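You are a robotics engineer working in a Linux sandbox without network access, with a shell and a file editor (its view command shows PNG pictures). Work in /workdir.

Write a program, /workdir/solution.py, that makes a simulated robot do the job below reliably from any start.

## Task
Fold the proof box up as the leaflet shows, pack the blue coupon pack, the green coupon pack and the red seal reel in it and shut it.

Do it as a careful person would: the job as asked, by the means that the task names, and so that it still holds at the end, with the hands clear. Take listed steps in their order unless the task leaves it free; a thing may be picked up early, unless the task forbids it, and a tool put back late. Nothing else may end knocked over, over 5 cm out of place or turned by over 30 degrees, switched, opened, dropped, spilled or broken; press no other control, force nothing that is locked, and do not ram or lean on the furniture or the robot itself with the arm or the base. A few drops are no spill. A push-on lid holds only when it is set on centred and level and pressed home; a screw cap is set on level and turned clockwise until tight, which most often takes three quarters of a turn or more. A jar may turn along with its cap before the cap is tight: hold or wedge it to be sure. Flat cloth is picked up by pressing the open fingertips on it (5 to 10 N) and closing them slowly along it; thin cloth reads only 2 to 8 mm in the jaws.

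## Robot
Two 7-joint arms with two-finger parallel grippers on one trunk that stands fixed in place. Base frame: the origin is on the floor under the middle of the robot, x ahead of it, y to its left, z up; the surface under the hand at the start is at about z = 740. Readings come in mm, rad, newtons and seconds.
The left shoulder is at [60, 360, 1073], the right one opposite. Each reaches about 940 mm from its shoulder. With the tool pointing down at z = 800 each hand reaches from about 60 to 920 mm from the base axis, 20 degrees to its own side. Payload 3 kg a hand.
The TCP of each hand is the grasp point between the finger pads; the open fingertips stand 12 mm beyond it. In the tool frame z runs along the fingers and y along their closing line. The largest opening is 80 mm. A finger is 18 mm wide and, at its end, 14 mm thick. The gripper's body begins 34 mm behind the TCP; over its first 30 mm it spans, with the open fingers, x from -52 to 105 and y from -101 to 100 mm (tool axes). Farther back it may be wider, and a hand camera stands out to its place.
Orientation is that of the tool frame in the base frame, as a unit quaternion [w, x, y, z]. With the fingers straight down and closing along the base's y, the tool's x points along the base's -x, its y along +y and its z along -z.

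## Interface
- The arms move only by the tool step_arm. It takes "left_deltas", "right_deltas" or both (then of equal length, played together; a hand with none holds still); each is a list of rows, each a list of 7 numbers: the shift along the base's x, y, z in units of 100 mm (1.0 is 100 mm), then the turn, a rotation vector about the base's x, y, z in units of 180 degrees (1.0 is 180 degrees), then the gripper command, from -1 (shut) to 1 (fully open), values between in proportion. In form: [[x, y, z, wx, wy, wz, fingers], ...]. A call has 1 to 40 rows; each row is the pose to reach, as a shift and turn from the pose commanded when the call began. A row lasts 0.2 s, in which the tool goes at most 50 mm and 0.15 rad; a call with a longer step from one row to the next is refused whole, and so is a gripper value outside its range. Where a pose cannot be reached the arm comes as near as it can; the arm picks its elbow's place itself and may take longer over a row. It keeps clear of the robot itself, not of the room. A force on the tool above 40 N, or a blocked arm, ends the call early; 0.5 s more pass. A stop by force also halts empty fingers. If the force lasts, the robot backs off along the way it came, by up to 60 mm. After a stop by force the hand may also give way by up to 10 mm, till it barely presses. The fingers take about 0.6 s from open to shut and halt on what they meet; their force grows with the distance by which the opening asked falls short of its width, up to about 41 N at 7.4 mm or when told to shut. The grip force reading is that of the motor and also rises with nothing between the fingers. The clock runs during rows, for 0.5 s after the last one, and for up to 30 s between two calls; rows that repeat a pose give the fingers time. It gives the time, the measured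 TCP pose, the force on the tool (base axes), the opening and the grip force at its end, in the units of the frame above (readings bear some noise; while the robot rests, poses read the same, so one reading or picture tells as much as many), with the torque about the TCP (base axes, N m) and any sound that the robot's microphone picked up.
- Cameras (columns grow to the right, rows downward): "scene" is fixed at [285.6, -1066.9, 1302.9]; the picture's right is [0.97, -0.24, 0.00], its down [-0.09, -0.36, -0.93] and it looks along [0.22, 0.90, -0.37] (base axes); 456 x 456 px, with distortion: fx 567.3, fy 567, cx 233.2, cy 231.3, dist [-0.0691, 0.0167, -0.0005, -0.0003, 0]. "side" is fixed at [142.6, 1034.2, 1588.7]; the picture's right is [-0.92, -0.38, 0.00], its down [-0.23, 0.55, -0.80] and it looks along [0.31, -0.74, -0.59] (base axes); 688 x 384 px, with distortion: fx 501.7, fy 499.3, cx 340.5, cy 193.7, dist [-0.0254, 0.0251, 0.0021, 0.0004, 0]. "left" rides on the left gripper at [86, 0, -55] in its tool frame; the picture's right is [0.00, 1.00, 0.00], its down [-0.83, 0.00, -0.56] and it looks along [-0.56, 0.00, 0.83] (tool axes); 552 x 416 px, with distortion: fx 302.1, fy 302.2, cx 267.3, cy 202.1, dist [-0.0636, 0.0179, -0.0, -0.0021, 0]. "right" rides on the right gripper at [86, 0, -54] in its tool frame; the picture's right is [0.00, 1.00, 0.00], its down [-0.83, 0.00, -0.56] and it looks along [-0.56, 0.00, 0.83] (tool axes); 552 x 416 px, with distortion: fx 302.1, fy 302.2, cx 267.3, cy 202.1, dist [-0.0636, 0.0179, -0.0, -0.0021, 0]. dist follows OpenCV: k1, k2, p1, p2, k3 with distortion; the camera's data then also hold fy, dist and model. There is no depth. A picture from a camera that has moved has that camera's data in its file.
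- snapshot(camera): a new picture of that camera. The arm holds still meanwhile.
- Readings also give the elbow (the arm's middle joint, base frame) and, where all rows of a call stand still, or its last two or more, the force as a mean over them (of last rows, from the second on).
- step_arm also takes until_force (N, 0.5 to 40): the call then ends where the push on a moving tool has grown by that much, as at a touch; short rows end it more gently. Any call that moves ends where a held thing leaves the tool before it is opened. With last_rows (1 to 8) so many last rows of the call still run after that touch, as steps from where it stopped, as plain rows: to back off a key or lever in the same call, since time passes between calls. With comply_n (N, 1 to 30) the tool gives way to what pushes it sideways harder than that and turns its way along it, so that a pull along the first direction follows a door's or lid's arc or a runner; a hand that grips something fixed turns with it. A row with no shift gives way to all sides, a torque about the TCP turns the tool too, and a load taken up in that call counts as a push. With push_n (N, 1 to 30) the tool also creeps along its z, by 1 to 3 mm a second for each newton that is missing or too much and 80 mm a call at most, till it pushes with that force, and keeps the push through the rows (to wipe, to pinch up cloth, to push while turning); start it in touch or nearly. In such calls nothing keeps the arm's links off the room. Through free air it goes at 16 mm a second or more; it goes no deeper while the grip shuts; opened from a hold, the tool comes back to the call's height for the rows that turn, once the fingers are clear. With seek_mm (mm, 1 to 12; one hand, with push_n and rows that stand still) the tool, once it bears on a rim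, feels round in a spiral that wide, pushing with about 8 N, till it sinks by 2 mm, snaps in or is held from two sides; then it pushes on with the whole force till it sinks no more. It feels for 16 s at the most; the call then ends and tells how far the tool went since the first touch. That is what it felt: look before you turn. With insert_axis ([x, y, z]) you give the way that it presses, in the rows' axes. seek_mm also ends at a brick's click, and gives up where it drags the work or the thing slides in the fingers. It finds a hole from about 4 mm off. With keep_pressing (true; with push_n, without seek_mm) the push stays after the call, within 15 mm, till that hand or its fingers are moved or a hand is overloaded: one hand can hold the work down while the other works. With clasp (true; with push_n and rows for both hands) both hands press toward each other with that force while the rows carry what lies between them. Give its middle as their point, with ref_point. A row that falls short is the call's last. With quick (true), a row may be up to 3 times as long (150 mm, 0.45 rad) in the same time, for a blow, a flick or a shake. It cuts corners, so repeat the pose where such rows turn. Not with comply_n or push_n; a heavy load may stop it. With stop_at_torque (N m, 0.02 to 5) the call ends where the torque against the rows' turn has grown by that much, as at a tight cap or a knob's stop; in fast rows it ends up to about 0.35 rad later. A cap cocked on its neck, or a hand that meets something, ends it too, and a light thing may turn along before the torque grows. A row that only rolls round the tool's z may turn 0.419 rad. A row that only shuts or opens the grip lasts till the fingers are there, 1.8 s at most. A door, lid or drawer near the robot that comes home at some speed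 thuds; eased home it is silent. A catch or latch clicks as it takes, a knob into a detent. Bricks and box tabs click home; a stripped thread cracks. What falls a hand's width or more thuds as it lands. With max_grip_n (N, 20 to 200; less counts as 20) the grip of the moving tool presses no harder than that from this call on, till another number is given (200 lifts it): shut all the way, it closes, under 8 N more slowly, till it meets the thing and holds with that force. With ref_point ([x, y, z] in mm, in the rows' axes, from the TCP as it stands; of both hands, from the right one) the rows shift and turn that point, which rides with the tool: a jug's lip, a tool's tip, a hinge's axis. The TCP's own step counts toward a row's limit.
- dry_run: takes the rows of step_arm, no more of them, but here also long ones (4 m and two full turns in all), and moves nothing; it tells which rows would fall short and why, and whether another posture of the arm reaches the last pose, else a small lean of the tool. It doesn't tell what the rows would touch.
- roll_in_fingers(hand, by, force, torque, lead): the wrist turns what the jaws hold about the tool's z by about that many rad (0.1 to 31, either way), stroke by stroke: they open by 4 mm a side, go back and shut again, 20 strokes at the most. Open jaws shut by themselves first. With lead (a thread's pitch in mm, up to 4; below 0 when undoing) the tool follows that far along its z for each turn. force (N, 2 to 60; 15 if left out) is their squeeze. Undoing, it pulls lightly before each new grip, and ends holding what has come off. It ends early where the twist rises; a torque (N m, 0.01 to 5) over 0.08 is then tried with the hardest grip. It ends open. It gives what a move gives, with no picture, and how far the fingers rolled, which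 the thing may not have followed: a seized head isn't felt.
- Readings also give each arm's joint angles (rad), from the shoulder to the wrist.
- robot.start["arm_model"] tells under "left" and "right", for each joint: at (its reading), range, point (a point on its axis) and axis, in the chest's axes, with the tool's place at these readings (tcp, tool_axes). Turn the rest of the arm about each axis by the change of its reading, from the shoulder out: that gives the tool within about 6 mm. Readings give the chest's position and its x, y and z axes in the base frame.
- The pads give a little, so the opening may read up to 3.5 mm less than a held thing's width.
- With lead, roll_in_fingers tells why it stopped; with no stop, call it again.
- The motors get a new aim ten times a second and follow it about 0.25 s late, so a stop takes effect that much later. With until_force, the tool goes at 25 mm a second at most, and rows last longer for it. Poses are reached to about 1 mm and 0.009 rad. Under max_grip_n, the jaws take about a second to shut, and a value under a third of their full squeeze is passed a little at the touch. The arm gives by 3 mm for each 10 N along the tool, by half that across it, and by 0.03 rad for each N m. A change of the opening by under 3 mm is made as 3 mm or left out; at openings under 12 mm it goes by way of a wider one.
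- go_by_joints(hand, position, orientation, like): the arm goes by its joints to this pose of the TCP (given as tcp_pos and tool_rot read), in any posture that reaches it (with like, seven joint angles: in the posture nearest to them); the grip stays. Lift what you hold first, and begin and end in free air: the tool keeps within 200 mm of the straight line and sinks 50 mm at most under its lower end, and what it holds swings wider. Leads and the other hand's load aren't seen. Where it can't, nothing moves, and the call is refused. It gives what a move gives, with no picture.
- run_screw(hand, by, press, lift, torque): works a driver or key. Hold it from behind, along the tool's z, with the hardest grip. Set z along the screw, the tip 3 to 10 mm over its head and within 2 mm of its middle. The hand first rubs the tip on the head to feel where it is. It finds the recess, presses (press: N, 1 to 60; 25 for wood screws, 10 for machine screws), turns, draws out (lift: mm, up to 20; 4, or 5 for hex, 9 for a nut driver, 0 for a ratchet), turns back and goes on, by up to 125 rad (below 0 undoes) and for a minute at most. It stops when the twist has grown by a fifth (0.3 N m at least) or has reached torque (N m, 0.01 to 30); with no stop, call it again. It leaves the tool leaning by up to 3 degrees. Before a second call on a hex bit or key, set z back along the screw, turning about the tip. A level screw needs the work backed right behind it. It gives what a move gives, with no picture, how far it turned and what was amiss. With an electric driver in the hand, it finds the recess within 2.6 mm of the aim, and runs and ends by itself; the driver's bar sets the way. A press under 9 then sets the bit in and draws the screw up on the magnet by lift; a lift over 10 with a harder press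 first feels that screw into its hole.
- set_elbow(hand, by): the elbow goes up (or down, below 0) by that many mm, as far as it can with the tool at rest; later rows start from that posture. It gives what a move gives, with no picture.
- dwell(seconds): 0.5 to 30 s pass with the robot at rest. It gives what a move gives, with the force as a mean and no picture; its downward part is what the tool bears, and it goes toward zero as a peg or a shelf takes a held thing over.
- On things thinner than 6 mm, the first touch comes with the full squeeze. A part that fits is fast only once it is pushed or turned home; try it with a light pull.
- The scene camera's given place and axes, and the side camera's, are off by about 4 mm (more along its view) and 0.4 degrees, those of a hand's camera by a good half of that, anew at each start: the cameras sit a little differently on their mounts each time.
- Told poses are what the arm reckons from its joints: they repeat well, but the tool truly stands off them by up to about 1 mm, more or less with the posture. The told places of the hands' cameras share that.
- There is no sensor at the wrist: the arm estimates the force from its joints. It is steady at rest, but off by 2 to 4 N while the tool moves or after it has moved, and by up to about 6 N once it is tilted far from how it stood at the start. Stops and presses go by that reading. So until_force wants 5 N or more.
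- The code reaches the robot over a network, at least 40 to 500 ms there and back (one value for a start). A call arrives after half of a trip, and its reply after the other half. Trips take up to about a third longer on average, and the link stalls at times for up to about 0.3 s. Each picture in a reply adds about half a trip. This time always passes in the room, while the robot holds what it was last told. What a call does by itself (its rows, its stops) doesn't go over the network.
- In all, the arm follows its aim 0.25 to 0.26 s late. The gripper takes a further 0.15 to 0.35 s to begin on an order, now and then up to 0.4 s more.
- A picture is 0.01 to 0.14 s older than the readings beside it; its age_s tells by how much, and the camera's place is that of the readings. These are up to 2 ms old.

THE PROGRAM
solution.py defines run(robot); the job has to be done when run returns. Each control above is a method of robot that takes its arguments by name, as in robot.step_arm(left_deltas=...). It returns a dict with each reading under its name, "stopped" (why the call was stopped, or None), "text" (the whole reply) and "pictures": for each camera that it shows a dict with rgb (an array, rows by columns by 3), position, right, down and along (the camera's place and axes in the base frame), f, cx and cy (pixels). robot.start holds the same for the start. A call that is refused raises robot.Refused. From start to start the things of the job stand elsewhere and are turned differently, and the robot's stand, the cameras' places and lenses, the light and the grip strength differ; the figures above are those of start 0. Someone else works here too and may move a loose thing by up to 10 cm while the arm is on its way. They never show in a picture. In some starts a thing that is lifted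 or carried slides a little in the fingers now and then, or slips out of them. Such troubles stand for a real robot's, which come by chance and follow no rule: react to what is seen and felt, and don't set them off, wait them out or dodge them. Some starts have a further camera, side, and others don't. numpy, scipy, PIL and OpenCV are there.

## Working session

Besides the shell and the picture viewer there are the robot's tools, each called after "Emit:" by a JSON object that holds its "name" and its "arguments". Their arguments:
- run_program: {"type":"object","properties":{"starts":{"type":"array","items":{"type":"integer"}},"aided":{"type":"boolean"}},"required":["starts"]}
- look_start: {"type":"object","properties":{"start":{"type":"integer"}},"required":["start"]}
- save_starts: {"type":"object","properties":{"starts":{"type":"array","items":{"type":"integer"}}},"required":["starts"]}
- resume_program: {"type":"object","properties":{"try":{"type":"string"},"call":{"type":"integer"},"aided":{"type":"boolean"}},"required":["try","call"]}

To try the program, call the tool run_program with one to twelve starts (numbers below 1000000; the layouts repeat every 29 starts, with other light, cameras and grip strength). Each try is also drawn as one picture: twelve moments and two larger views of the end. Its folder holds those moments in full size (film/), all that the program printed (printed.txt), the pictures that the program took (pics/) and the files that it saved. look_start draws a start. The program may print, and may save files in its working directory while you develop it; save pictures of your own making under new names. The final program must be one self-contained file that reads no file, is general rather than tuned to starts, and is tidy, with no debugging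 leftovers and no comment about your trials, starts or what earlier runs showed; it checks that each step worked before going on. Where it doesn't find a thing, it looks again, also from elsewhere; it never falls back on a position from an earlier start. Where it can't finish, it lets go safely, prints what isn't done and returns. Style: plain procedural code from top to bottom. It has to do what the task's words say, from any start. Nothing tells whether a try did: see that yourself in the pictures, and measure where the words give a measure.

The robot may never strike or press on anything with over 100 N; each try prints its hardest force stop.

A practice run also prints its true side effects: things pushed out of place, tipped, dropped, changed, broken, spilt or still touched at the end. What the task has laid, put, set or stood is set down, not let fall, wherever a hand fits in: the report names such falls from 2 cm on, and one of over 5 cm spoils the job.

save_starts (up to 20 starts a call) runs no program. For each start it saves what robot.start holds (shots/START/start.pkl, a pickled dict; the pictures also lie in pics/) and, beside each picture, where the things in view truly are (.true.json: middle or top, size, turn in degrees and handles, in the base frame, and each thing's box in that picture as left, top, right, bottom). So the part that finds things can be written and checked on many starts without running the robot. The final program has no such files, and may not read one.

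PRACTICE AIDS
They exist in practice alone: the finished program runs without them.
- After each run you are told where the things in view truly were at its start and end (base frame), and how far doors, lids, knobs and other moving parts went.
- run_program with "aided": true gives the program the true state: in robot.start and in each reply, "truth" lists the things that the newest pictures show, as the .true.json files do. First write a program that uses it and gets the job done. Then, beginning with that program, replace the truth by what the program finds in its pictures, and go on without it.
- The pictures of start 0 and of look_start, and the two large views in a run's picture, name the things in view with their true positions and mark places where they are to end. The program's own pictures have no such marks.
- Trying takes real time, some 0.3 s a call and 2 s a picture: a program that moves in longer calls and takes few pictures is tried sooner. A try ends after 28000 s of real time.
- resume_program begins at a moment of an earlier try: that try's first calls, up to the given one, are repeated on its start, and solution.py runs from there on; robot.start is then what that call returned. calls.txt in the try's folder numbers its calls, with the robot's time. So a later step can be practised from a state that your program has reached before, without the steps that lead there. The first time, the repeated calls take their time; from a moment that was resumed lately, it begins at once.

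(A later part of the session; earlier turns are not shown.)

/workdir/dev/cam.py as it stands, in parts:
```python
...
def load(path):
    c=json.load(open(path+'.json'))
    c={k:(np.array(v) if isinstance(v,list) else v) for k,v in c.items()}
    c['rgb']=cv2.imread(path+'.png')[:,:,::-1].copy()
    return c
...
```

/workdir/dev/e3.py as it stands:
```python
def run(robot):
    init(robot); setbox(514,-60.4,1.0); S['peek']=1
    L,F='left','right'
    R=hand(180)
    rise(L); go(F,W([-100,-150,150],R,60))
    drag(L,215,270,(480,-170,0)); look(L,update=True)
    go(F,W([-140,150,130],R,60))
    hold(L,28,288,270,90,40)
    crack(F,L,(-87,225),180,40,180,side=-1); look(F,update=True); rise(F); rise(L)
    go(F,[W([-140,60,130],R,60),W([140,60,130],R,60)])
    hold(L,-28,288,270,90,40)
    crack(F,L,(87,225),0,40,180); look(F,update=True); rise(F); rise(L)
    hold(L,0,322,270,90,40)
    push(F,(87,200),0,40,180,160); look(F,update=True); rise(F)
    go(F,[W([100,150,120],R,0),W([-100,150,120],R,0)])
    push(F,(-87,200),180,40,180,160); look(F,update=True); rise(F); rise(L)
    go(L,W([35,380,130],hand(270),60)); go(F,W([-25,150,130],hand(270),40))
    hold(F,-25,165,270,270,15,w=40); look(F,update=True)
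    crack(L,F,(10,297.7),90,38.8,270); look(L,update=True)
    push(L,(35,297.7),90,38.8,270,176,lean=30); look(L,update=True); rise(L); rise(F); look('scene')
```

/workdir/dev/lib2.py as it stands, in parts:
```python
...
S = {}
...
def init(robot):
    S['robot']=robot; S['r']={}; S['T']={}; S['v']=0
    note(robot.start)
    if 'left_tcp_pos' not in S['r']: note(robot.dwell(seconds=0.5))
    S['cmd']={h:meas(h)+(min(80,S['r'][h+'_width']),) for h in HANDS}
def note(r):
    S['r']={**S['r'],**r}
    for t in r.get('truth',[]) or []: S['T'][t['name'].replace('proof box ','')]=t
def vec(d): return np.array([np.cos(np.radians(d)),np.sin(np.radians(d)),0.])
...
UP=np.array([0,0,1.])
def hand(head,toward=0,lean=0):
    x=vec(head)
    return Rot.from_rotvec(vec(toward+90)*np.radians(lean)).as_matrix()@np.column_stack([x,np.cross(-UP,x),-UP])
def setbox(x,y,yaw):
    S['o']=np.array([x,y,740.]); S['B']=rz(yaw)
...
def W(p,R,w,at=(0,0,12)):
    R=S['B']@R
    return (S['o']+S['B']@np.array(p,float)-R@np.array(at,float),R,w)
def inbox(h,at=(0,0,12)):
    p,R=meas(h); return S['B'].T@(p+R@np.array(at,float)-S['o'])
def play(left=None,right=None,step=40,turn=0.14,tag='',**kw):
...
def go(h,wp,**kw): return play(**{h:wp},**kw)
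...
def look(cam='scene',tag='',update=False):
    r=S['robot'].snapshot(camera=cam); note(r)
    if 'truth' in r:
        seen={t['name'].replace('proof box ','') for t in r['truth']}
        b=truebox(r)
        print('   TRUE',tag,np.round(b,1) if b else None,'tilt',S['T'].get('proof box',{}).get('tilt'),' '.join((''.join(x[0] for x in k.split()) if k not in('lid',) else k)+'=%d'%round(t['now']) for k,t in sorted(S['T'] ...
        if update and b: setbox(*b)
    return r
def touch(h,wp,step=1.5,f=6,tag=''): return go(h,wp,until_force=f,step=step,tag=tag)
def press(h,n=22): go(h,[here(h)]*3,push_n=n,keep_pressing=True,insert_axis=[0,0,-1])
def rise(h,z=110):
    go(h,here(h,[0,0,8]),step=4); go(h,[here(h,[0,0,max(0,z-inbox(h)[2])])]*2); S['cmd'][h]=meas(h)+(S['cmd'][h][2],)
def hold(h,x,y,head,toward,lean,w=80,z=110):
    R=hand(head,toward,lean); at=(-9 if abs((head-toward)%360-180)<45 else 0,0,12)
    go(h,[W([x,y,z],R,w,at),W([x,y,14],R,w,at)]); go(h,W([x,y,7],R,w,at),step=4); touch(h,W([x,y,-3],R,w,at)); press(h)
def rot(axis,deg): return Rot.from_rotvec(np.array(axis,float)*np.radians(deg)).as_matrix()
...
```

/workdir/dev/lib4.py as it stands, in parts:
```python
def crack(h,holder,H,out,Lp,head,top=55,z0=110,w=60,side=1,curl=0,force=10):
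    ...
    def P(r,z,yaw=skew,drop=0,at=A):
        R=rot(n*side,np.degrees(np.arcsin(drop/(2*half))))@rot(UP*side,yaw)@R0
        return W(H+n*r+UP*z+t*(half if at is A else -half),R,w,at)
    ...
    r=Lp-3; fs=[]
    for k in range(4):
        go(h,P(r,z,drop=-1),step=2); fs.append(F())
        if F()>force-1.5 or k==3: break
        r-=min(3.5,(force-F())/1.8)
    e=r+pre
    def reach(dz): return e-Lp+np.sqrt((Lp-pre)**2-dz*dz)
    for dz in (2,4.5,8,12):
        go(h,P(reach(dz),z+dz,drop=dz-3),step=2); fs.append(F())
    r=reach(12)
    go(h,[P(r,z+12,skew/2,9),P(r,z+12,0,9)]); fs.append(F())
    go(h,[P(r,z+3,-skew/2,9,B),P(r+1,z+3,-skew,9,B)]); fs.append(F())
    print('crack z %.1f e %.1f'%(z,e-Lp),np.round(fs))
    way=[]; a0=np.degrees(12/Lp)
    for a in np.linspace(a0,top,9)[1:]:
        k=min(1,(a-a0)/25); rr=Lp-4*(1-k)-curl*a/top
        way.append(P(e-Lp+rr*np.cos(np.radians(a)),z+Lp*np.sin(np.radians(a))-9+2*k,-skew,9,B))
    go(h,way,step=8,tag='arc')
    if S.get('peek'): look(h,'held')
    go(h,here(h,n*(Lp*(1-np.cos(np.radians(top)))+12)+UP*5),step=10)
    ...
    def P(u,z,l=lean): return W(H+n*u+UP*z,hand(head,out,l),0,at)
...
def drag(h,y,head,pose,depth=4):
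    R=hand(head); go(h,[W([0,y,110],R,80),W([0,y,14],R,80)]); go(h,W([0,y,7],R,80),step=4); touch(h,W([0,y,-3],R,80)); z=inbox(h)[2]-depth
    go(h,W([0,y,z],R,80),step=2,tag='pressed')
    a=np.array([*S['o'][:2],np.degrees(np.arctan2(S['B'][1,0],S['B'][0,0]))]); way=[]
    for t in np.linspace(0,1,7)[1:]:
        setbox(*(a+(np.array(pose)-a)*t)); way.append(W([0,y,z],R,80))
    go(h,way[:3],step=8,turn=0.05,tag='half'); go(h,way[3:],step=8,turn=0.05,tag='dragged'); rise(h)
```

Emit:
{"name": "resume_program", "arguments": {"try": "runs/036_start22", "call": 166, "aided": true}}

```text
start 22: the program ran to its end; ended at 311 s after 14 calls; force stops 0; side effects: none; picture: runs/037_start22/film.png
truly, at the start (base frame, mm): proof box middle [510.0, -61.0, 741.0], turned 1.0 degrees; blue coupon pack middle [430.0, 335.0, 750.0], turned 130.0 degrees; proof box inside top [510.0, -59.0, 743.0], turned 1.0 degrees; green coupon pack middle [722.0, 280.0, 750.0], turned 160.0 degrees; red seal reel middle [462.0, -420.0, 751.0], turned 150.0 degrees; leaflet middle [796.0, -174.0, 873.0], turned -97.0 degrees; proof box right front ear middle [627.0, -172.0, 741.0], turned to -0.0 degrees (shut 90.0, open 0.0); proof box inner wall middle [512.0, -226.0, 741.0], turned to 0.0 degrees (shut 90.0, open 0.0); proof box wall top middle [512.0, -199.0, 741.0], turned to -0.0 degrees (shut 90.0, open 0.0); proof box front wall middle [511.0, -172.0, 741.0], turned to -0.0 degrees (shut 90.0, open 0.0); proof box lid flap middle [506.0, 256.0, 741.0], turned to 0.0 degrees (shut 90.0, open 0.0); proof box lid middle [507.0, 155.0, 741.0], turned to 0.0 degrees (shut 90.0, open 0.0); proof box right side middle [626.0, -60.0, 741.0], turned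 to 0.0 degrees (shut 90.0, open 0.0); proof box left lid wing middle [402.0, 157.0, 741.0], turned to 0.0 degrees (shut 90.0, open 0.0); proof box left front ear middle [396.0, -175.0, 741.0], turned to -0.0 degrees (shut 90.0, open 0.0); proof box right lid wing middle [613.0, 160.0, 741.0], turned to 0.0 degrees (shut 90.0, open 0.0)
truly, at the end (base frame, mm): proof box middle [500.0, -148.0, 742.0], turned 3.0 degrees; blue coupon pack middle [430.0, 335.0, 750.0], turned 130.0 degrees; proof box inside top [500.0, -146.0, 743.0], turned 3.0 degrees; green coupon pack middle [722.0, 280.0, 750.0], turned 160.0 degrees; red seal reel middle [462.0, -420.0, 751.0], turned 150.0 degrees; proof box lid middle [490.0, 68.0, 741.0], turned to 0.0 degrees (shut 90.0, open 0.0); proof box left back ear middle [431.0, -67.0, 766.0], turned to 87.6 degrees (shut 90.0, open 0.0); proof box left side middle [409.0, -152.0, 766.0], turned to 89.6 degrees (shut 90.0, open 0.0); proof box back wall middle [495.0, -37.0, 742.0], turned to -0.0 degrees (shut 90.0, open 0.0); proof box left lid wing middle [384.0, 66.0, 742.0], turned to 0.3 degrees (shut 90.0, open 0.0); proof box right back ear middle [561.0, -60.0, 766.0], turned to 87.2 degrees (shut 90.0, open 0.0); proof box right lid wing middle [595.0, 76.0, 742.0], turned to 0.3 degrees (shut 90.0, open 0.0); proof box lid flap middle [485.0, 169.0, 742.0], turned to 0.2 degrees (shut 90.0, open 0.0); proof box wall top middle [504.0, -231.0, 790.0], turned to 90.0 degrees (shut 90.0, open 0.0); proof box inner wall middle [504.0, -227.0, 766.0], turned to 89.1 degrees (shut 90.0, open 0.0); proof box front wall middle [504.0, -235.0, 766.0], turned to 89.4 degrees (shut 90.0, open 0.0)
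truly, parts that move: proof box right front ear turns from 90 (shut) to 0 (open) degrees: -0 at the start, -0 to -0 on the way, -0 at the end; proof box inner wall turns from 90 (shut) to 0 (open) degrees: 0 at the start, 0 to 104.2 on the way, 89.1 at the end; proof box wall top turns from 90 (shut) to 0 (open) degrees: -0 at the start, -0 to 90 on the way, 90 at the end; proof box front wall turns from 90 (shut) to 0 (open) degrees: -0 at the start, -0 to 89.6 on the way, 89.4 at the end; proof box lid flap turns from 90 (shut) to 0 (open) degrees: 0 at the start, 0 to 0.2 on the way, 0.2 at the end; proof box lid turns from 90 (shut) to 0 (open) degrees: 0 at the start, 0 to 0.1 on the way, 0 at the end; proof box right side turns from 90 (shut) to 0 (open) degrees: 0 at the start, 0 to 89.3 on the way, 89.2 at the end; proof box left lid wing turns from 90 (shut) to 0 (open) degrees: 0 at the start, 0 to 0.3 on the way, 0.3 at the end
[302] pressed l tip [  0.7 214.8   3.2] err [ 0.7 -0.2  3.8] rot 0.1 F [ 1.8 -0.6  6.9] w 80.0 
[305] half l tip [ 15.1 270.7   2.8] err [-0.   0.9  3.4] rot 0.2 F [3.  4.5 9.2] w 80.0 
[307] dragged l tip [  0.1 215.3   3. ] err [0.1 0.3 3.6] rot 0.2 F [1.3 5.8 9.4] w 80.0 
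   TRUE  [ 500.1 -147.6    2.6] tilt 0 fw=89 iw=89 lbe=88 lfe=90 ls=90 rbe=87 wt=90
[311]  r tip [-116.3   60.5  138.6] err [ 23.7 -89.5   8.6] rot 1.0 F [0.5 1.4 0.7] w 59.7  right hand out of reach, approached as far as the arm can: row 4 (row 4: the arm would meet the other arm; short by 20.0 mm and 0.0 rad)
   TRUE  [ 500.2 -147.8    2.7] tilt 0 iw=89 lbe=88 lfe=90 ls=90 rbe=87 wt=90
```

```bash
cd /workdir; python3 - <<'E'
s=open('dev/e3.py').read()
s=s.replace("drag(L,215,270,(480,-170,0))","drag(L,215,270,(480,-170,0),depth=8)")
s=s.replace("""    go(F,W([-140,150,130],R,60))
    hold(L,28,288,270,90,40)
""","""    hold(L,28,288,270,90,40)
    go(F,W([-140,150,130],R,60))
""")
open('dev/e3.py','w').write(s)
E
cat dev/lib2.py dev/lib4.py dev/e3.py > solution.py
```

```text
(no output)
```

Emit:
{"name": "resume_program", "arguments": {"try": "runs/036_start22", "call": 166, "aided": true}}

```text
start 22: the program ran to its end; ended at 305 s after 9 calls; force stops 1, the hardest at 40 N; side effects: proof box lid is still touched; picture: runs/038_start22/film.png
truly, at the start (base frame, mm): proof box middle [510.0, -61.0, 741.0], turned 1.0 degrees; blue coupon pack middle [430.0, 335.0, 750.0], turned 130.0 degrees; proof box inside top [510.0, -59.0, 743.0], turned 1.0 degrees; green coupon pack middle [722.0, 280.0, 750.0], turned 160.0 degrees; red seal reel middle [462.0, -420.0, 751.0], turned 150.0 degrees; leaflet middle [796.0, -174.0, 873.0], turned -97.0 degrees; proof box right front ear middle [627.0, -172.0, 741.0], turned to -0.0 degrees (shut 90.0, open 0.0); proof box inner wall middle [512.0, -226.0, 741.0], turned to 0.0 degrees (shut 90.0, open 0.0); proof box wall top middle [512.0, -199.0, 741.0], turned to -0.0 degrees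 (shut 90.0, open 0.0); proof box front wall middle [511.0, -172.0, 741.0], turned to -0.0 degrees (shut 90.0, open 0.0); proof box lid flap middle [506.0, 256.0, 741.0], turned to 0.0 degrees (shut 90.0, open 0.0); proof box lid middle [507.0, 155.0, 741.0], turned to 0.0 degrees (shut 90.0, open 0.0); proof box right side middle [626.0, -60.0, 741.0], turned to 0.0 degrees (shut 90.0, open 0.0); proof box left lid wing middle [402.0, 157.0, 741.0], turned to 0.0 degrees (shut 90.0, open 0.0); proof box left front ear middle [396.0, -175.0, 741.0], turned to -0.0 degrees (shut 90.0, open 0.0); proof box right lid wing middle [613.0, 160.0, 741.0], turned to 0.0 degrees (shut 90.0, open 0.0)
truly, at the end (base frame, mm): proof box middle [509.0, -93.0, 742.0], turned 1.0 degrees; blue coupon pack middle [430.0, 335.0, 750.0], turned 130.0 degrees; proof box inside top [509.0, -92.0, 743.0], turned 1.0 degrees; green coupon pack middle [722.0, 280.0, 750.0], turned 160.0 degrees; red seal reel middle [462.0, -420.0, 751.0], turned 150.0 degrees; proof box lid middle [503.0, 123.0, 741.0], turned to 0.0 degrees (shut 90.0, open 0.0); proof box back wall middle [506.0, 17.0, 742.0], turned to -0.0 degrees (shut 90.0, open 0.0); proof box left lid wing middle [398.0, 123.0, 742.0], turned to 0.3 degrees (shut 90.0, open 0.0); proof box lid flap middle [501.0, 224.0, 742.0], turned to 0.6 degrees (shut 90.0, open 0.0); proof box right lid wing middle [609.0, 129.0, 742.0], turned to 0.2 degrees (shut 90.0, open 0.0); proof box left back ear middle [442.0, -11.0, 766.0], turned to 87.8 degrees (shut 90.0, open 0.0); proof box right back ear middle [571.0, -7.0, 766.0], turned to 87.4 degrees (shut 90.0, open 0.0); proof box left front ear middle [449.0, -178.0, 766.0], turned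 to 89.6 degrees (shut 90.0, open 0.0); proof box wall top middle [511.0, -177.0, 790.0], turned to 90.0 degrees (shut 90.0, open 0.0); proof box front wall middle [511.0, -180.0, 766.0], turned to 89.4 degrees (shut 90.0, open 0.0); proof box inner wall middle [511.0, -173.0, 766.0], turned to 89.1 degrees (shut 90.0, open 0.0)
truly, parts that move: proof box right front ear turns from 90 (shut) to 0 (open) degrees: -0 at the start, -0 to -0 on the way, -0 at the end; proof box inner wall turns from 90 (shut) to 0 (open) degrees: 0 at the start, 0 to 89.1 on the way, 89.1 at the end; proof box wall top turns from 90 (shut) to 0 (open) degrees: -0 at the start, -0 to 90 on the way, 90 at the end; proof box front wall turns from 90 (shut) to 0 (open) degrees: -0 at the start, -0 to 89.4 on the way, 89.4 at the end; proof box lid flap turns from 90 (shut) to 0 (open) degrees: 0 at the start, 0 to 0.6 on the way, 0.6 at the end; proof box lid turns from 90 (shut) to 0 (open) degrees: 0 at the start, 0 to 0.1 on the way, 0 at the end; proof box right side turns from 90 (shut) to 0 (open) degrees: 0 at the start, 0 to 89.2 on the way, 89.2 at the end; proof box left lid wing turns from 90 (shut) to 0 (open) degrees: 0 at the start, 0 to 0.3 on the way, 0.3 at the end
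[303] pressed l tip [  1.1 214.6   2.8] err [ 1.  -0.4  7.8] rot 0.1 F [-2.9  3.  18. ] w 80.0 
[305] half l tip [ 22.5 288.    3.1] err [ 7.4 18.2  8.1] rot 0.5 F [ 1.8 -0.5  0.4] w 80.0 stopped in row 8 (left hand): the force on the tool passed its limit at 40 N (the readings
   TRUE  [508.9 -93.4   1.5] tilt 0 fw=89 iw=89 lbe=88 lfe=90 rbe=87 wt=90
```

```bash
cd /workdir; sed -i 's/drag(L,215,270,(480,-170,0),depth=8)/drag(L,215,270,(470,-185,-2),depth=4)/' dev/e3.py; cat dev/lib2.py dev/lib4.py dev/e3.py > solution.py
```

```text
(no output)
```

Emit:
{"name": "resume_program", "arguments": {"try": "runs/036_start22", "call": 166, "aided": true}}

```text
start 22: the program ran to its end; ended at 307 s after 10 calls; force stops 1, the hardest at 40 N; side effects: proof box lid is still touched; picture: runs/039_start22/film.png
truly, at the start (base frame, mm): proof box middle [510.0, -61.0, 741.0], turned 1.0 degrees; blue coupon pack middle [430.0, 335.0, 750.0], turned 130.0 degrees; proof box inside top [510.0, -59.0, 743.0], turned 1.0 degrees; green coupon pack middle [722.0, 280.0, 750.0], turned 160.0 degrees; red seal reel middle [462.0, -420.0, 751.0], turned 150.0 degrees; leaflet middle [796.0, -174.0, 873.0], turned -97.0 degrees; proof box right front ear middle [627.0, -172.0, 741.0], turned to -0.0 degrees (shut 90.0, open 0.0); proof box inner wall middle [512.0, -226.0, 741.0], turned to 0.0 degrees (shut 90.0, open 0.0); proof box wall top middle [512.0, -199.0, 741.0], turned to -0.0 degrees (shut 90.0, open 0.0); proof box front wall middle [511.0, -172.0, 741.0], turned to -0.0 degrees (shut 90.0, open 0.0); proof box lid flap middle [506.0, 256.0, 741.0], turned to 0.0 degrees (shut 90.0, open 0.0); proof box lid middle [507.0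, 155.0, 741.0], turned to 0.0 degrees (shut 90.0, open 0.0); proof box right side middle [626.0, -60.0, 741.0], turned to 0.0 degrees (shut 90.0, open 0.0); proof box left lid wing middle [402.0, 157.0, 741.0], turned to 0.0 degrees (shut 90.0, open 0.0); proof box left front ear middle [396.0, -175.0, 741.0], turned to -0.0 degrees (shut 90.0, open 0.0); proof box right lid wing middle [613.0, 160.0, 741.0], turned to 0.0 degrees (shut 90.0, open 0.0)
truly, at the end (base frame, mm): proof box middle [499.0, -153.0, 742.0], turned 2.0 degrees; blue coupon pack middle [430.0, 335.0, 750.0], turned 130.0 degrees; proof box inside top [499.0, -151.0, 743.0], turned 2.0 degrees; green coupon pack middle [722.0, 280.0, 750.0], turned 160.0 degrees; red seal reel middle [462.0, -420.0, 751.0], turned 150.0 degrees; proof box lid middle [491.0, 63.0, 741.0], turned to 0.0 degrees (shut 90.0, open 0.0); proof box back wall middle [495.0, -42.0, 741.0], turned to -0.0 degrees (shut 90.0, open 0.0); proof box left lid wing middle [385.0, 63.0, 742.0], turned to 0.3 degrees (shut 90.0, open 0.0); proof box left back ear middle [431.0, -71.0, 766.0], turned to 87.6 degrees (shut 90.0, open 0.0); proof box right lid wing middle [596.0, 70.0, 742.0], turned to 0.3 degrees (shut 90.0, open 0.0); proof box lid flap middle [487.0, 164.0, 742.0], turned to 0.3 degrees (shut 90.0, open 0.0); proof box right back ear middle [561.0, -66.0, 766.0], turned to 87.1 degrees (shut 90.0, open 0.0); proof box wall top middle [502.0, -236.0, 790.0], turned to 90.0 degrees (shut 90.0, open 0.0); proof box left side middle [407.0, -156.0, 766.0], turned to 89.6 degrees (shut 90.0, open 0.0); proof box inner wall middle [502.0, -232.0, 766.0], turned to 89.1 degrees (shut 90.0, open 0.0); proof box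 front wall middle [502.0, -240.0, 766.0], turned to 89.4 degrees (shut 90.0, open 0.0)
truly, parts that move: proof box right front ear turns from 90 (shut) to 0 (open) degrees: -0 at the start, -0 to -0 on the way, -0 at the end; proof box inner wall turns from 90 (shut) to 0 (open) degrees: 0 at the start, 0 to 89.1 on the way, 89.1 at the end; proof box wall top turns from 90 (shut) to 0 (open) degrees: -0 at the start, -0 to 90 on the way, 90 at the end; proof box front wall turns from 90 (shut) to 0 (open) degrees: -0 at the start, -0 to 89.4 on the way, 89.4 at the end; proof box lid flap turns from 90 (shut) to 0 (open) degrees: 0 at the start, 0 to 0.3 on the way, 0.3 at the end; proof box lid turns from 90 (shut) to 0 (open) degrees: 0 at the start, 0 to 0.1 on the way, 0 at the end; proof box right side turns from 90 (shut) to 0 (open) degrees: 0 at the start, 0 to 89.2 on the way, 89.2 at the end; proof box left lid wing turns from 90 (shut) to 0 (open) degrees: 0 at the start, 0 to 0.3 on the way, 0.3 at the end
[302] pressed l tip [  0.1 214.8   3.1] err [ 0.1 -0.2  3.8] rot 0.2 F [-2.7  0.3  9.2] w 80.0 
[304] half l tip [ 14.4 277.9   2.9] err [ 0.2 -0.1  3.6] rot 0.2 F [ 0.5  4.6 10.4] w 80.0 
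[307] dragged l tip [  0.6 220.5   3.1] err [0.6 5.5 3.8] rot 0.3 F [1.2 2.3 2.7] w 80.0 stopped in row 9 (left hand): the force on the tool passed its limit at 40 N (the readings
   TRUE  [ 499.2 -152.6    2.2] tilt 0 iw=89 lbe=88 lfe=90 ls=90 rbe=87 wt=90
```

```bash
cd /workdir
python3 - <<'E'
s=open('dev/e3.py').read()
s=s.replace("setbox(514,-60.4,1.0)","setbox(499.2,-152.6,2.2)")
s=s.replace("""    rise(L); go(F,W([-100,-150,150],R,60))
    drag(L,215,270,(470,-185,-2),depth=4); look(L,update=True)
""","""    rise(L)
""")
open('dev/e3.py','w').write(s)
E
cat dev/lib2.py dev/lib4.py dev/e3.py > solution.py
```

```text
(no output)
```

Emit:
{"name": "resume_program", "arguments": {"try": "runs/039_start22", "call": 176, "aided": true}}

```text
start 22: the program ran to its end; ended at 354 s after 36 calls; force stops 1, the hardest at 40 N; side effects: proof box lid is still touched; picture: runs/040_start22/film.png
truly, at the start (base frame, mm): proof box middle [510.0, -61.0, 741.0], turned 1.0 degrees; blue coupon pack middle [430.0, 335.0, 750.0], turned 130.0 degrees; proof box inside top [510.0, -59.0, 743.0], turned 1.0 degrees; green coupon pack middle [722.0, 280.0, 750.0], turned 160.0 degrees; red seal reel middle [462.0, -420.0, 751.0], turned 150.0 degrees; leaflet middle [796.0, -174.0, 873.0], turned -97.0 degrees; proof box right front ear middle [627.0, -172.0, 741.0], turned to -0.0 degrees (shut 90.0, open 0.0); proof box inner wall middle [512.0, -226.0, 741.0], turned to 0.0 degrees (shut 90.0, open 0.0); proof box wall top middle [512.0, -199.0, 741.0], turned to -0.0 degrees (shut 90.0, open 0.0); proof box front wall middle [511.0, -172.0, 741.0], turned to -0.0 degrees (shut 90.0, open 0.0); proof box lid flap middle [506.0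, 256.0, 741.0], turned to 0.0 degrees (shut 90.0, open 0.0); proof box lid middle [507.0, 155.0, 741.0], turned to 0.0 degrees (shut 90.0, open 0.0); proof box right side middle [626.0, -60.0, 741.0], turned to 0.0 degrees (shut 90.0, open 0.0); proof box left lid wing middle [402.0, 157.0, 741.0], turned to 0.0 degrees (shut 90.0, open 0.0); proof box left front ear middle [396.0, -175.0, 741.0], turned to -0.0 degrees (shut 90.0, open 0.0); proof box right lid wing middle [613.0, 160.0, 741.0], turned to 0.0 degrees (shut 90.0, open 0.0)
truly, at the end (base frame, mm): proof box middle [502.0, -152.0, 742.0], turned 3.0 degrees; blue coupon pack middle [430.0, 335.0, 750.0], turned 130.0 degrees; proof box inside top [502.0, -151.0, 743.0], turned 3.0 degrees; green coupon pack middle [722.0, 280.0, 750.0], turned 160.0 degrees; red seal reel middle [462.0, -420.0, 751.0], turned 150.0 degrees; proof box lid flap middle [488.0, 165.0, 742.0], turned to 1.4 degrees (shut 90.0, open 0.0); proof box lid middle [492.0, 64.0, 741.0], turned to -0.0 degrees (shut 90.0, open 0.0); proof box left lid wing middle [387.0, 62.0, 746.0], turned to 14.1 degrees (shut 90.0, open 0.0); proof box right lid wing middle [597.0, 72.0, 742.0], turned to 0.3 degrees (shut 90.0, open 0.0); proof box back wall middle [497.0, -42.0, 742.0], turned to -0.0 degrees (shut 90.0, open 0.0); proof box right back ear middle [563.0, -65.0, 766.0], turned to 87.1 degrees (shut 90.0, open 0.0); proof box left back ear middle [433.0, -71.0, 766.0], turned to 87.5 degrees (shut 90.0, open 0.0); proof box right side middle [593.0, -148.0, 766.0], turned to 89.2 degrees (shut 90.0, open 0.0); leaflet middle [797.0, -174.0, 873.0], turned -97.0 degrees; proof box left side middle [410.0, -156.0, 766.0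], turned to 89.6 degrees (shut 90.0, open 0.0); proof box wall top middle [505.0, -236.0, 790.0], turned to 90.0 degrees (shut 90.0, open 0.0)
truly, parts that move: proof box right front ear turns from 90 (shut) to 0 (open) degrees: -0 at the start, -0 to -0 on the way, -0 at the end; proof box inner wall turns from 90 (shut) to 0 (open) degrees: 0 at the start, 0 to 89.2 on the way, 89.2 at the end; proof box wall top turns from 90 (shut) to 0 (open) degrees: -0 at the start, -0 to 90 on the way, 90 at the end; proof box front wall turns from 90 (shut) to 0 (open) degrees: -0 at the start, -0 to 89.4 on the way, 89.4 at the end; proof box lid flap turns from 90 (shut) to 0 (open) degrees: 0 at the start, 0 to 1.8 on the way, 1.4 at the end; proof box lid turns from 90 (shut) to 0 (open) degrees: 0 at the start, -0.7 to 0.1 on the way, -0 at the end; proof box right side turns from 90 (shut) to 0 (open) degrees: 0 at the start, 0 to 89.2 on the way, 89.2 at the end; proof box left lid wing turns from 90 (shut) to 0 (open) degrees: 0 at the start, 0 to 38.2 on the way, 14.1 at the end
crack z 1.0 e -1.7 [ 4.  8.  9.  9. 10.  7. 10. 11.  5.]
[335] arc r tip [-122.7  223.2   30. ] err [-2.9 -0.9 -1.1] rot 0.9 F [-6.5 -0.6 -1.7] w 59.8 
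   TRUE held [ 507.6 -153.     3.1] tilt 0 iw=89 lbe=88 llw=38 ls=90 lf=2 rbe=87 rs=89 wt=90
   TRUE  [ 507.6 -153.     3.1] tilt 0 iw=89 lbe=88 llw=14 ls=90 lf=2 rbe=87 rs=89 wt=90
[354]  r tip [144.  214.1 111.9] err [ -1.5 -11.5 100. ] rot 0.4 F [ 0.7  2.2 -1.2] w 59.7  right hand out of reach, approached as far as the arm can: row 5 (row 5: the arm would meet the other arm; short by 11.0 mm and 0.0 rad)
   TRUE  [ 501.7 -152.2    2.6] tilt 0 lbe=88 llw=14 ls=90 lf=1 rbe=87 rs=89 wt=90
```

```bash
cd /workdir; python3 - <<'E'
s=open('dev/lib4.py').read()
s=s.replace("        go(h,P(reach(dz),z+dz,drop=dz-3),step=2); fs.append(F())\n","        go(h,P(reach(dz),z+dz,drop=dz-3),step=2); fs.append(F()); spy(h,A,B)\n")
s=s.replace("P(r,z+12,0,9)]); fs.append(F())\n","P(r,z+12,0,9)]); fs.append(F()); spy(h,A,B)\n")
s=s.replace("P(r+1,z+3,-skew,9,B)]); fs.append(F())\n","P(r+1,z+3,-skew,9,B)]); fs.append(F()); spy(h,A,B)\n")
s=s.replace("    go(h,way,step=8,tag='arc')\n","    for i in range(0,8,2): go(h,way[i:i+2],step=8); spy(h,A,B)\n")
s+='''def spy(h,A,B):
    if not S.get('spy'): return
    note(S['robot'].snapshot(camera=h)); t=S['T'][S['spy']]
    print('  spy',t['now'],'pivot',S['B'].T@(np.array(t['pivot'])-S['o']),'A',inbox(h,A),'B',inbox(h,B),'F',S['B'].T@np.array(S['r'][h+'_force']))
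'''
open('dev/lib4.py','w').write(s)
E
cat > dev/e4.py <<'E'
def run(robot):
    init(robot); setbox(499.2,-152.6,2.2); S['spy']='left lid wing'
    L,F='left','right'
    R=hand(180)
    rise(L)
    hold(L,28,288,270,90,40)
    go(F,W([-140,150,130],R,60))
    crack(F,L,(-87,225),180,40,180,side=-1); look(F,update=True)
E
cat dev/lib2.py dev/lib4.py dev/e4.py > solution.py
```

```text
(no output)
```

Emit:
{"name": "resume_program", "arguments": {"try": "runs/039_start22", "call": 176, "aided": true}}

```text
start 22: the program ran to its end; ended at 340 s after 37 calls; force stops 0; side effects: proof box lid is still touched; picture: runs/041_start22/film.png
truly, at the start (base frame, mm): proof box middle [510.0, -61.0, 741.0], turned 1.0 degrees; blue coupon pack middle [430.0, 335.0, 750.0], turned 130.0 degrees; proof box inside top [510.0, -59.0, 743.0], turned 1.0 degrees; green coupon pack middle [722.0, 280.0, 750.0], turned 160.0 degrees; red seal reel middle [462.0, -420.0, 751.0], turned 150.0 degrees; leaflet middle [796.0, -174.0, 873.0], turned -97.0 degrees; proof box right front ear middle [627.0, -172.0, 741.0], turned to -0.0 degrees (shut 90.0, open 0.0); proof box inner wall middle [512.0, -226.0, 741.0], turned to 0.0 degrees (shut 90.0, open 0.0); proof box wall top middle [512.0, -199.0, 741.0], turned to -0.0 degrees (shut 90.0, open 0.0); proof box front wall middle [511.0, -172.0, 741.0], turned to -0.0 degrees (shut 90.0, open 0.0); proof box lid flap middle [506.0, 256.0, 741.0], turned to 0.0 degrees (shut 90.0, open 0.0); proof box lid middle [507.0, 155.0, 741.0], turned to 0.0 degrees (shut 90.0, open 0.0); proof box right side middle [626.0, -60.0, 741.0], turned to 0.0 degrees (shut 90.0, open 0.0); proof box left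 lid wing middle [402.0, 157.0, 741.0], turned to 0.0 degrees (shut 90.0, open 0.0); proof box left front ear middle [396.0, -175.0, 741.0], turned to -0.0 degrees (shut 90.0, open 0.0); proof box right lid wing middle [613.0, 160.0, 741.0], turned to 0.0 degrees (shut 90.0, open 0.0)
truly, at the end (base frame, mm): proof box middle [507.0, -153.0, 742.0], turned 3.0 degrees; blue coupon pack middle [430.0, 335.0, 750.0], turned 130.0 degrees; proof box inside top [507.0, -151.0, 743.0], turned 3.0 degrees; green coupon pack middle [722.0, 280.0, 750.0], turned 160.0 degrees; red seal reel middle [462.0, -420.0, 751.0], turned 150.0 degrees; proof box lid flap middle [490.0, 164.0, 742.0], turned to 1.8 degrees (shut 90.0, open 0.0); proof box left lid wing middle [391.0, 61.0, 747.0], turned to 17.2 degrees (shut 90.0, open 0.0); proof box lid middle [496.0, 63.0, 741.0], turned to 0.1 degrees (shut 90.0, open 0.0); proof box right lid wing middle [601.0, 72.0, 742.0], turned to 0.3 degrees (shut 90.0, open 0.0); proof box left back ear middle [438.0, -72.0, 766.0], turned to 87.5 degrees (shut 90.0, open 0.0); proof box back wall middle [501.0, -42.0, 742.0], turned to -0.1 degrees (shut 90.0, open 0.0); proof box right back ear middle [567.0, -65.0, 766.0], turned to 87.1 degrees (shut 90.0, open 0.0); proof box left side middle [415.0, -158.0, 766.0], turned to 89.6 degrees (shut 90.0, open 0.0); proof box right side middle [599.0, -148.0, 766.0], turned to 89.2 degrees (shut 90.0, open 0.0); proof box inner wall middle [511.0, -233.0, 766.0], turned to 89.2 degrees (shut 90.0, open 0.0); proof box wall top middle [511.0, -236.0, 790.0], turned to 90.0 degrees (shut 90.0, open 0.0)
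truly, parts that move: proof box right front ear turns from 90 (shut) to 0 (open) degrees: -0 at the start, -0 to -0 on the way, -0 at the end; proof box inner wall turns from 90 (shut) to 0 (open) degrees: 0 at the start, 0 to 89.2 on the way, 89.2 at the end; proof box wall top turns from 90 (shut) to 0 (open) degrees: -0 at the start, -0 to 90 on the way, 90 at the end; proof box front wall turns from 90 (shut) to 0 (open) degrees: -0 at the start, -0 to 89.4 on the way, 89.4 at the end; proof box lid flap turns from 90 (shut) to 0 (open) degrees: 0 at the start, 0 to 3.8 on the way, 1.8 at the end; proof box lid turns from 90 (shut) to 0 (open) degrees: 0 at the start, -4 to 0.1 on the way, 0.1 at the end; proof box right side turns from 90 (shut) to 0 (open) degrees: 0 at the start, 0 to 89.2 on the way, 89.2 at the end; proof box left lid wing turns from 90 (shut) to 0 (open) degrees: 0 at the start, 0 to 43.6 on the way, 17.2 at the end
  spy 1.4 pivot [-84.9 217.    1. ] A [-124.3  268.6    1.8] B [-128.2  180.7    3.1] F [-8.9 -0.9 -0.9]
  spy 3.8 pivot [-85. 216.   1.] A [-123.9  268.5    3.7] B [-127.4  180.6    3. ] F [-8.  -0.3 -3.7]
  spy 8.5 pivot [-85. 216.   1.] A [-123.2  268.6    7.2] B [-126.9  180.8    2.6] F [-9.7  0.8 -2.4]
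  spy 11.8 pivot [-84. 216.   1.] A [-122.4  268.9   10.7] B [-126.1  181.3    2.6] F [-10.7  -1.6  -2.7]
  spy 9.9 pivot [-83.  215.9   1. ] A [-122.2  268.8   10.6] B [-122.1  181.2    2.1] F [-8.8  0.7 -1.7]
  spy 9.4 pivot [-83.  214.9   2. ] A [-125.6  268.    11.6] B [-121.   180.6    2.7] F [-6.2  0.6 -2.6]
crack z 1.0 e -1.7 [ 4.  8.  9.  9.  8. 10. 11.  9.  6.]
  spy 11.2 pivot [-83.  214.9   4. ] A [-125.6  267.9   17.6] B [-120.8  180.5    8.5] F [-3.7  2.  -4.2]
  spy 15.4 pivot [-82.  214.9   7. ] A [-124.4  267.6   23.8] B [-119.9  180.2   14.9] F [-5.3  0.7 -5.9]
  spy 28.4 pivot [-82.  214.9   5. ] A [-121.   267.5   30. ] B [-116.5  180.1   20.9] F [-8.5  1.4 -4.1]
  spy 43.6 pivot [-82.  213.9   1. ] A [-115.2  266.9   34.5] B [-110.8  179.5   25.8] F [-6.7  1.3 -1.7]
   TRUE  [ 507.  -153.     3.1] tilt 0 iw=89 lbe=88 llw=17 ls=90 lf=2 rbe=87 rs=89 wt=90
```

```bash
cd /workdir; ls runs/040_start22/pics | tail -3; ls runs/040_start22/film | tail -3; python3 - <<'E'
import pickle,numpy as np
d=pickle.load(open('shots/22/start.pkl','rb'))
np.set_printoptions(suppress=True,precision=3)
for h in ('left','right'):
    m=d['arm_model'][h]
    print(h,type(m),m.keys() if hasattr(m,'keys') else '')
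    for k,v in m.items():
        if k=='joints':
            for j in v: print(j)
        else: print(k,v)
print([k for k in d])
E
```

```text
238_right.png
250_scene.json
250_scene.png
09_354s.png
10_354s.png
11_354s.png
left <class 'dict'> dict_keys(['at', 'range', 'point', 'axis', 'slides', 'tcp', 'tool_axes'])
at [0.17279, -0.29758, 0.12933, 2.42287, 0.04451, 1.01491, 0.27297]
range [[-2.86234, 2.86234], [-1.72788, 1.72788], [-2.86234, 2.86234], [0.10472, 3.03687], [-2.86234, 2.86234], [-0.57596, 3.12414], [-3.64774, 2.07694]]
point [[60.0, 360.0, 0.0], [60.0, 360.0, 0.0], [-31.3, 375.9, 302.1], [44.0, 352.0, 326.1], [398.9, 248.8, 193.3], [398.9, 248.8, 193.3], [483.6, 225.1, 86.2]]
axis [[0.0, 0.0, -1.0], [0.1719, 0.9851, 0.0], [0.2888, -0.0504, -0.9561], [0.2919, 0.9557, 0.0378], [-0.8177, 0.2289, 0.5282], [0.2695, 0.963, 0.0], [0.0005, -0.0002, 1.0]]
slides [False, False, False, False, False, False, False]
tcp [483.6, 225.2, -13.8]
tool_axes [[-1.0, 0.0, 0.0005], [0.0, 1.0, 0.0002], [-0.0005, 0.0002, -1.0]]
right <class 'dict'> dict_keys(['at', 'range', 'point', 'axis', 'slides', 'tcp', 'tool_axes'])
at [0.09006, 0.10699, 0.07749, 2.13855, -0.01065, 0.89605, 0.17418]
range [[-2.86234, 2.86234], [-1.72788, 1.72788], [-2.86234, 2.86234], [0.10472, 3.03687], [-2.86234, 2.86234], [-0.57596, 3.12414], [-3.64774, 2.07694]]
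point [[60.0, -360.0, 0.0], [60.0, -360.0, 0.0], [93.6, -357.0, 314.2], [174.5, -343.2, 305.4], [520.8, -283.4, 130.0], [520.8, -283.4, 130.0], [607.5, -268.1, 23.0]]
axis [[0.0, 0.0, 1.0], [-0.0899, 0.996, 0.0], [0.1064, 0.0096, 0.9943], [-0.1663, 0.986, 0.0083], [0.7693, 0.135, -0.6245], [-0.1729, 0.9849, 0.0], [0.0002, 0.0, -1.0]]
slides [False, False, False, False, False, False, False]
tcp [607.5, -268.1, -77.0]
tool_axes [[-1.0, 0.0004, -0.0002], [0.0004, 1.0, 0.0], [0.0002, 0.0, -1.0]]
['stopped', 'text', 'time', 'left_tcp_pos', 'left_tool_rot', 'left_force', 'left_ft_torque', 'left_width', 'left_grip_force', 'left_joint angles', 'left_elbow', 'right_tcp_pos', 'right_tool_rot', 'right_force', 'right_ft_torque', 'right_width', 'right_grip_force', 'right_joint angles', 'right_elbow', 'chest position', 'chest axes', 'pictures', 'arm_model']
```

View /workdir/runs/040_start22/film.png

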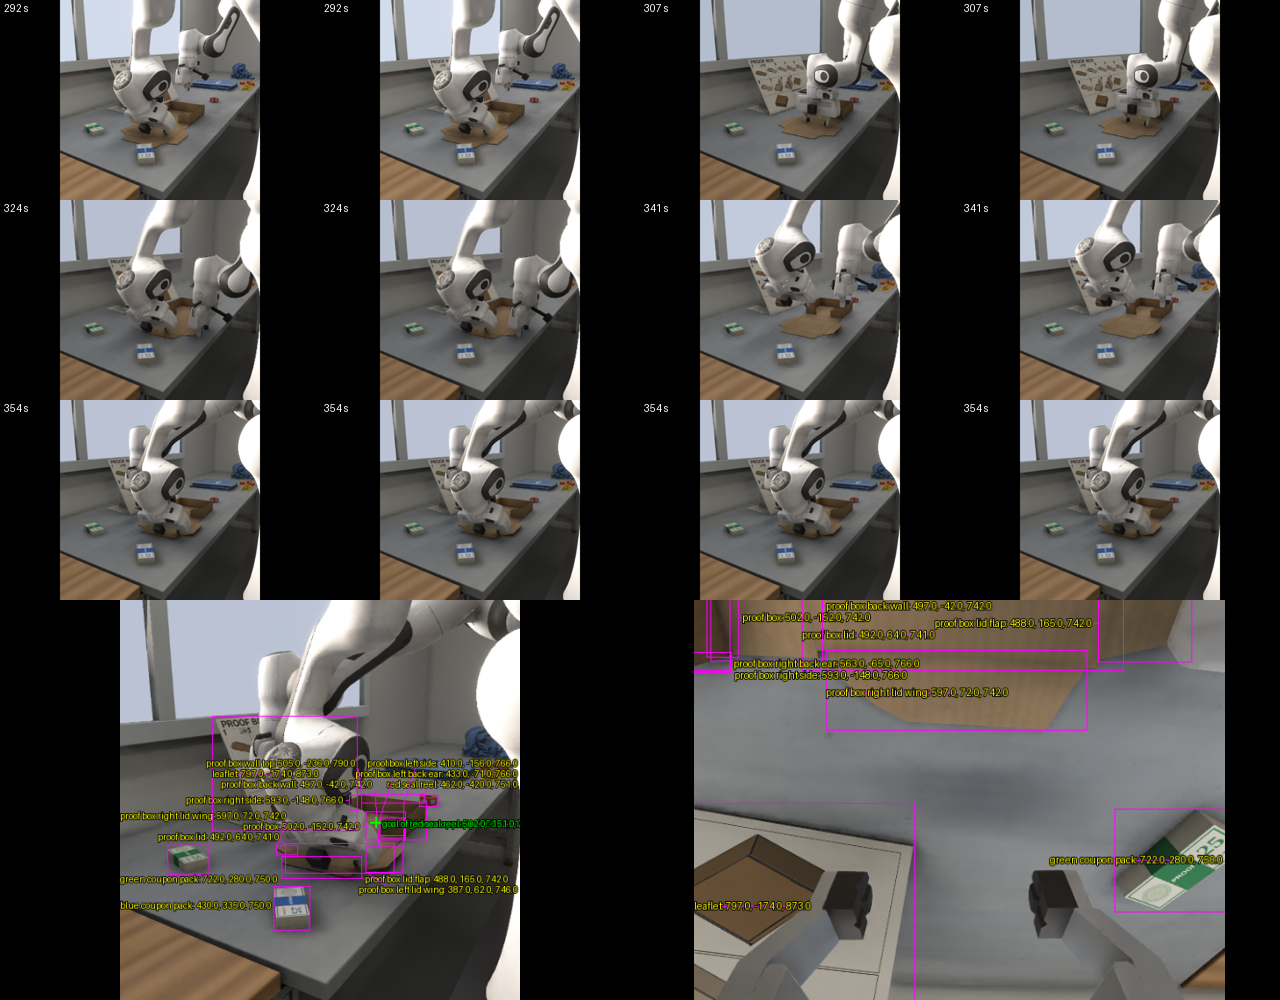

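```bash
cd /workdir
cat > dev/lib5.py <<'E'
def hold(h,x,y,head,toward,lean,w=80,z=110):
    R=hand(head,toward,lean); at=(9*np.round(vec(head)@vec(toward)) if lean else 0,0,12)
    go(h,[W([x,y,z],R,w,at),W([x,y,14],R,w,at)]); go(h,W([x,y,7],R,w,at),step=4); touch(h,W([x,y,-3],R,w,at)); press(h)
def fold(h,holder,H,out,Lp,head,top,lean=28,z0=110,w=60,side=1,force=10,wait=6,lift=15):
    n=vec(out); t=vec(out+90)*side; H=np.array([*H,0.]); R0=hand(head,out,0.5); half=w/2+14
    fx=-9 if vec(head)@n>0 else 9; fy=half*np.sign(R0[:,1]@t); A=(fx,fy,12); B=(fx,-fy,12)
    skew=np.degrees(5/(2*half)); pre=force/1.8
    def P(r,z,yaw=skew,drop=0,at=A,l=0):
        R=rot(vec(out+90),l)@rot(n*side,np.degrees(np.arcsin(drop/(2*half))))@rot(UP*side,yaw)@R0
        return W(H+n*r+UP*z+t*(half if at is A else -half),R,w,at)
    go(h,[P(Lp+7,z0),P(Lp+7,12)]); go(h,P(Lp+7,4,drop=-1),step=4)
    touch(h,P(Lp+7,-5,drop=-1)); z=inbox(h,A)[2]+0.4
    go(h,P(Lp+6,z,drop=-1)); f0=np.array(S['r'][h+'_force'])
    def F(): return (S['r'][h+'_force']-f0)@S['B']@n
    press(holder)
    r=Lp-3; fs=[]
    for k in range(4):
        go(h,P(r,z,drop=-1),step=2); fs.append(F())
        if F()>force-1.5 or k==3: break
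        r-=min(3.5,(force-F())/1.8)
    e=r+pre-Lp
    def reach(dz): return e+np.sqrt((Lp-pre)**2-(0.85*dz)**2)
    for dz in (2,4.5,8,11.5,lift):
        go(h,P(reach(dz),z+dz,drop=dz-3),step=2); fs.append(F())
    spy(h,A,B); r=reach(lift); d=lift-3
    go(h,[P(r,z+lift,skew/2,d),P(r,z+lift,0,d)]); fs.append(F())
    go(h,[P(r,z+3,-skew/2,d,B),P(r+.5,z+3,-skew,d,B)]); fs.append(F()); spy(h,A,B)
    print('crack z %.1f e %.1f'%(z,e),np.round(fs))
    way=[]; a0=np.degrees(np.arcsin(12.5/Lp))
    for a in np.linspace(a0,90,11)[1:]:
        k=min(1,(a-a0)/(70-a0)); c,s=np.cos(np.radians(a)),np.sin(np.radians(a))
        way.append(P(e+(Lp-5+4*k)*c+1.5*s*k,z+Lp*s-9.5,-skew*(1-k),d*(1-k),B,5*k))
    go(h,way[:4],step=6); spy(h,A,B)
    r=Lp-9
    for a in np.linspace(100,top,9):
        c,s=np.cos(np.radians(a)),np.sin(np.radians(a))
        way.append(P(e/2+r*c+1.5*s,z+1+r*s-1.5*c,0,0,B,5+(lean-5)*min(1,(a-90)/45)))
    go(h,way[4:],step=8,tag='push')
    if wait: note(S['robot'].dwell(seconds=wait))
    if S.get('peek'): look(h,'held')
    go(h,way[-2:8:-1]+[P(Lp*.6,Lp*.8,0,0,B,5),P(Lp*.6+10,z0,0,0,B,0)],step=12)
E
cat > dev/e4.py <<'E'
def run(robot):
    init(robot); setbox(514,-60.4,1.0); S['peek']=1
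    L,F='left','right'
    R=hand(180)
    rise(L); play(left=W([140,330,130],R,60),right=W([-100,50,130],R,80))
    hold(F,-45,215,180,180,20); S['spy']='right lid wing'
    fold(L,F,(87,228),0,40,180,160); look(L,update=True); rise(F)
    go(F,W([-150,200,110],R,60))
    hold(L,35,245,180,0,15); S['spy']='left lid wing'
    fold(F,L,(-87,226),180,40,180,160); look(F,update=True); rise(L)
    print(S['r']['left_elbow'],S['r']['right_elbow'])
    go(L,W([0,380,130],hand(90),60)); go(F,W([-50,100,130],hand(270),80))
    hold(F,0,180,270,270,15); S['spy']='lid flap'
    fold(L,F,(0,297.7),90,38.8,90,174,lean=22); look(L,update=True); rise(F); look('scene')
E
cat dev/lib2.py dev/lib4.py dev/lib5.py dev/e4.py > solution.py
```

```text
(no output)
```

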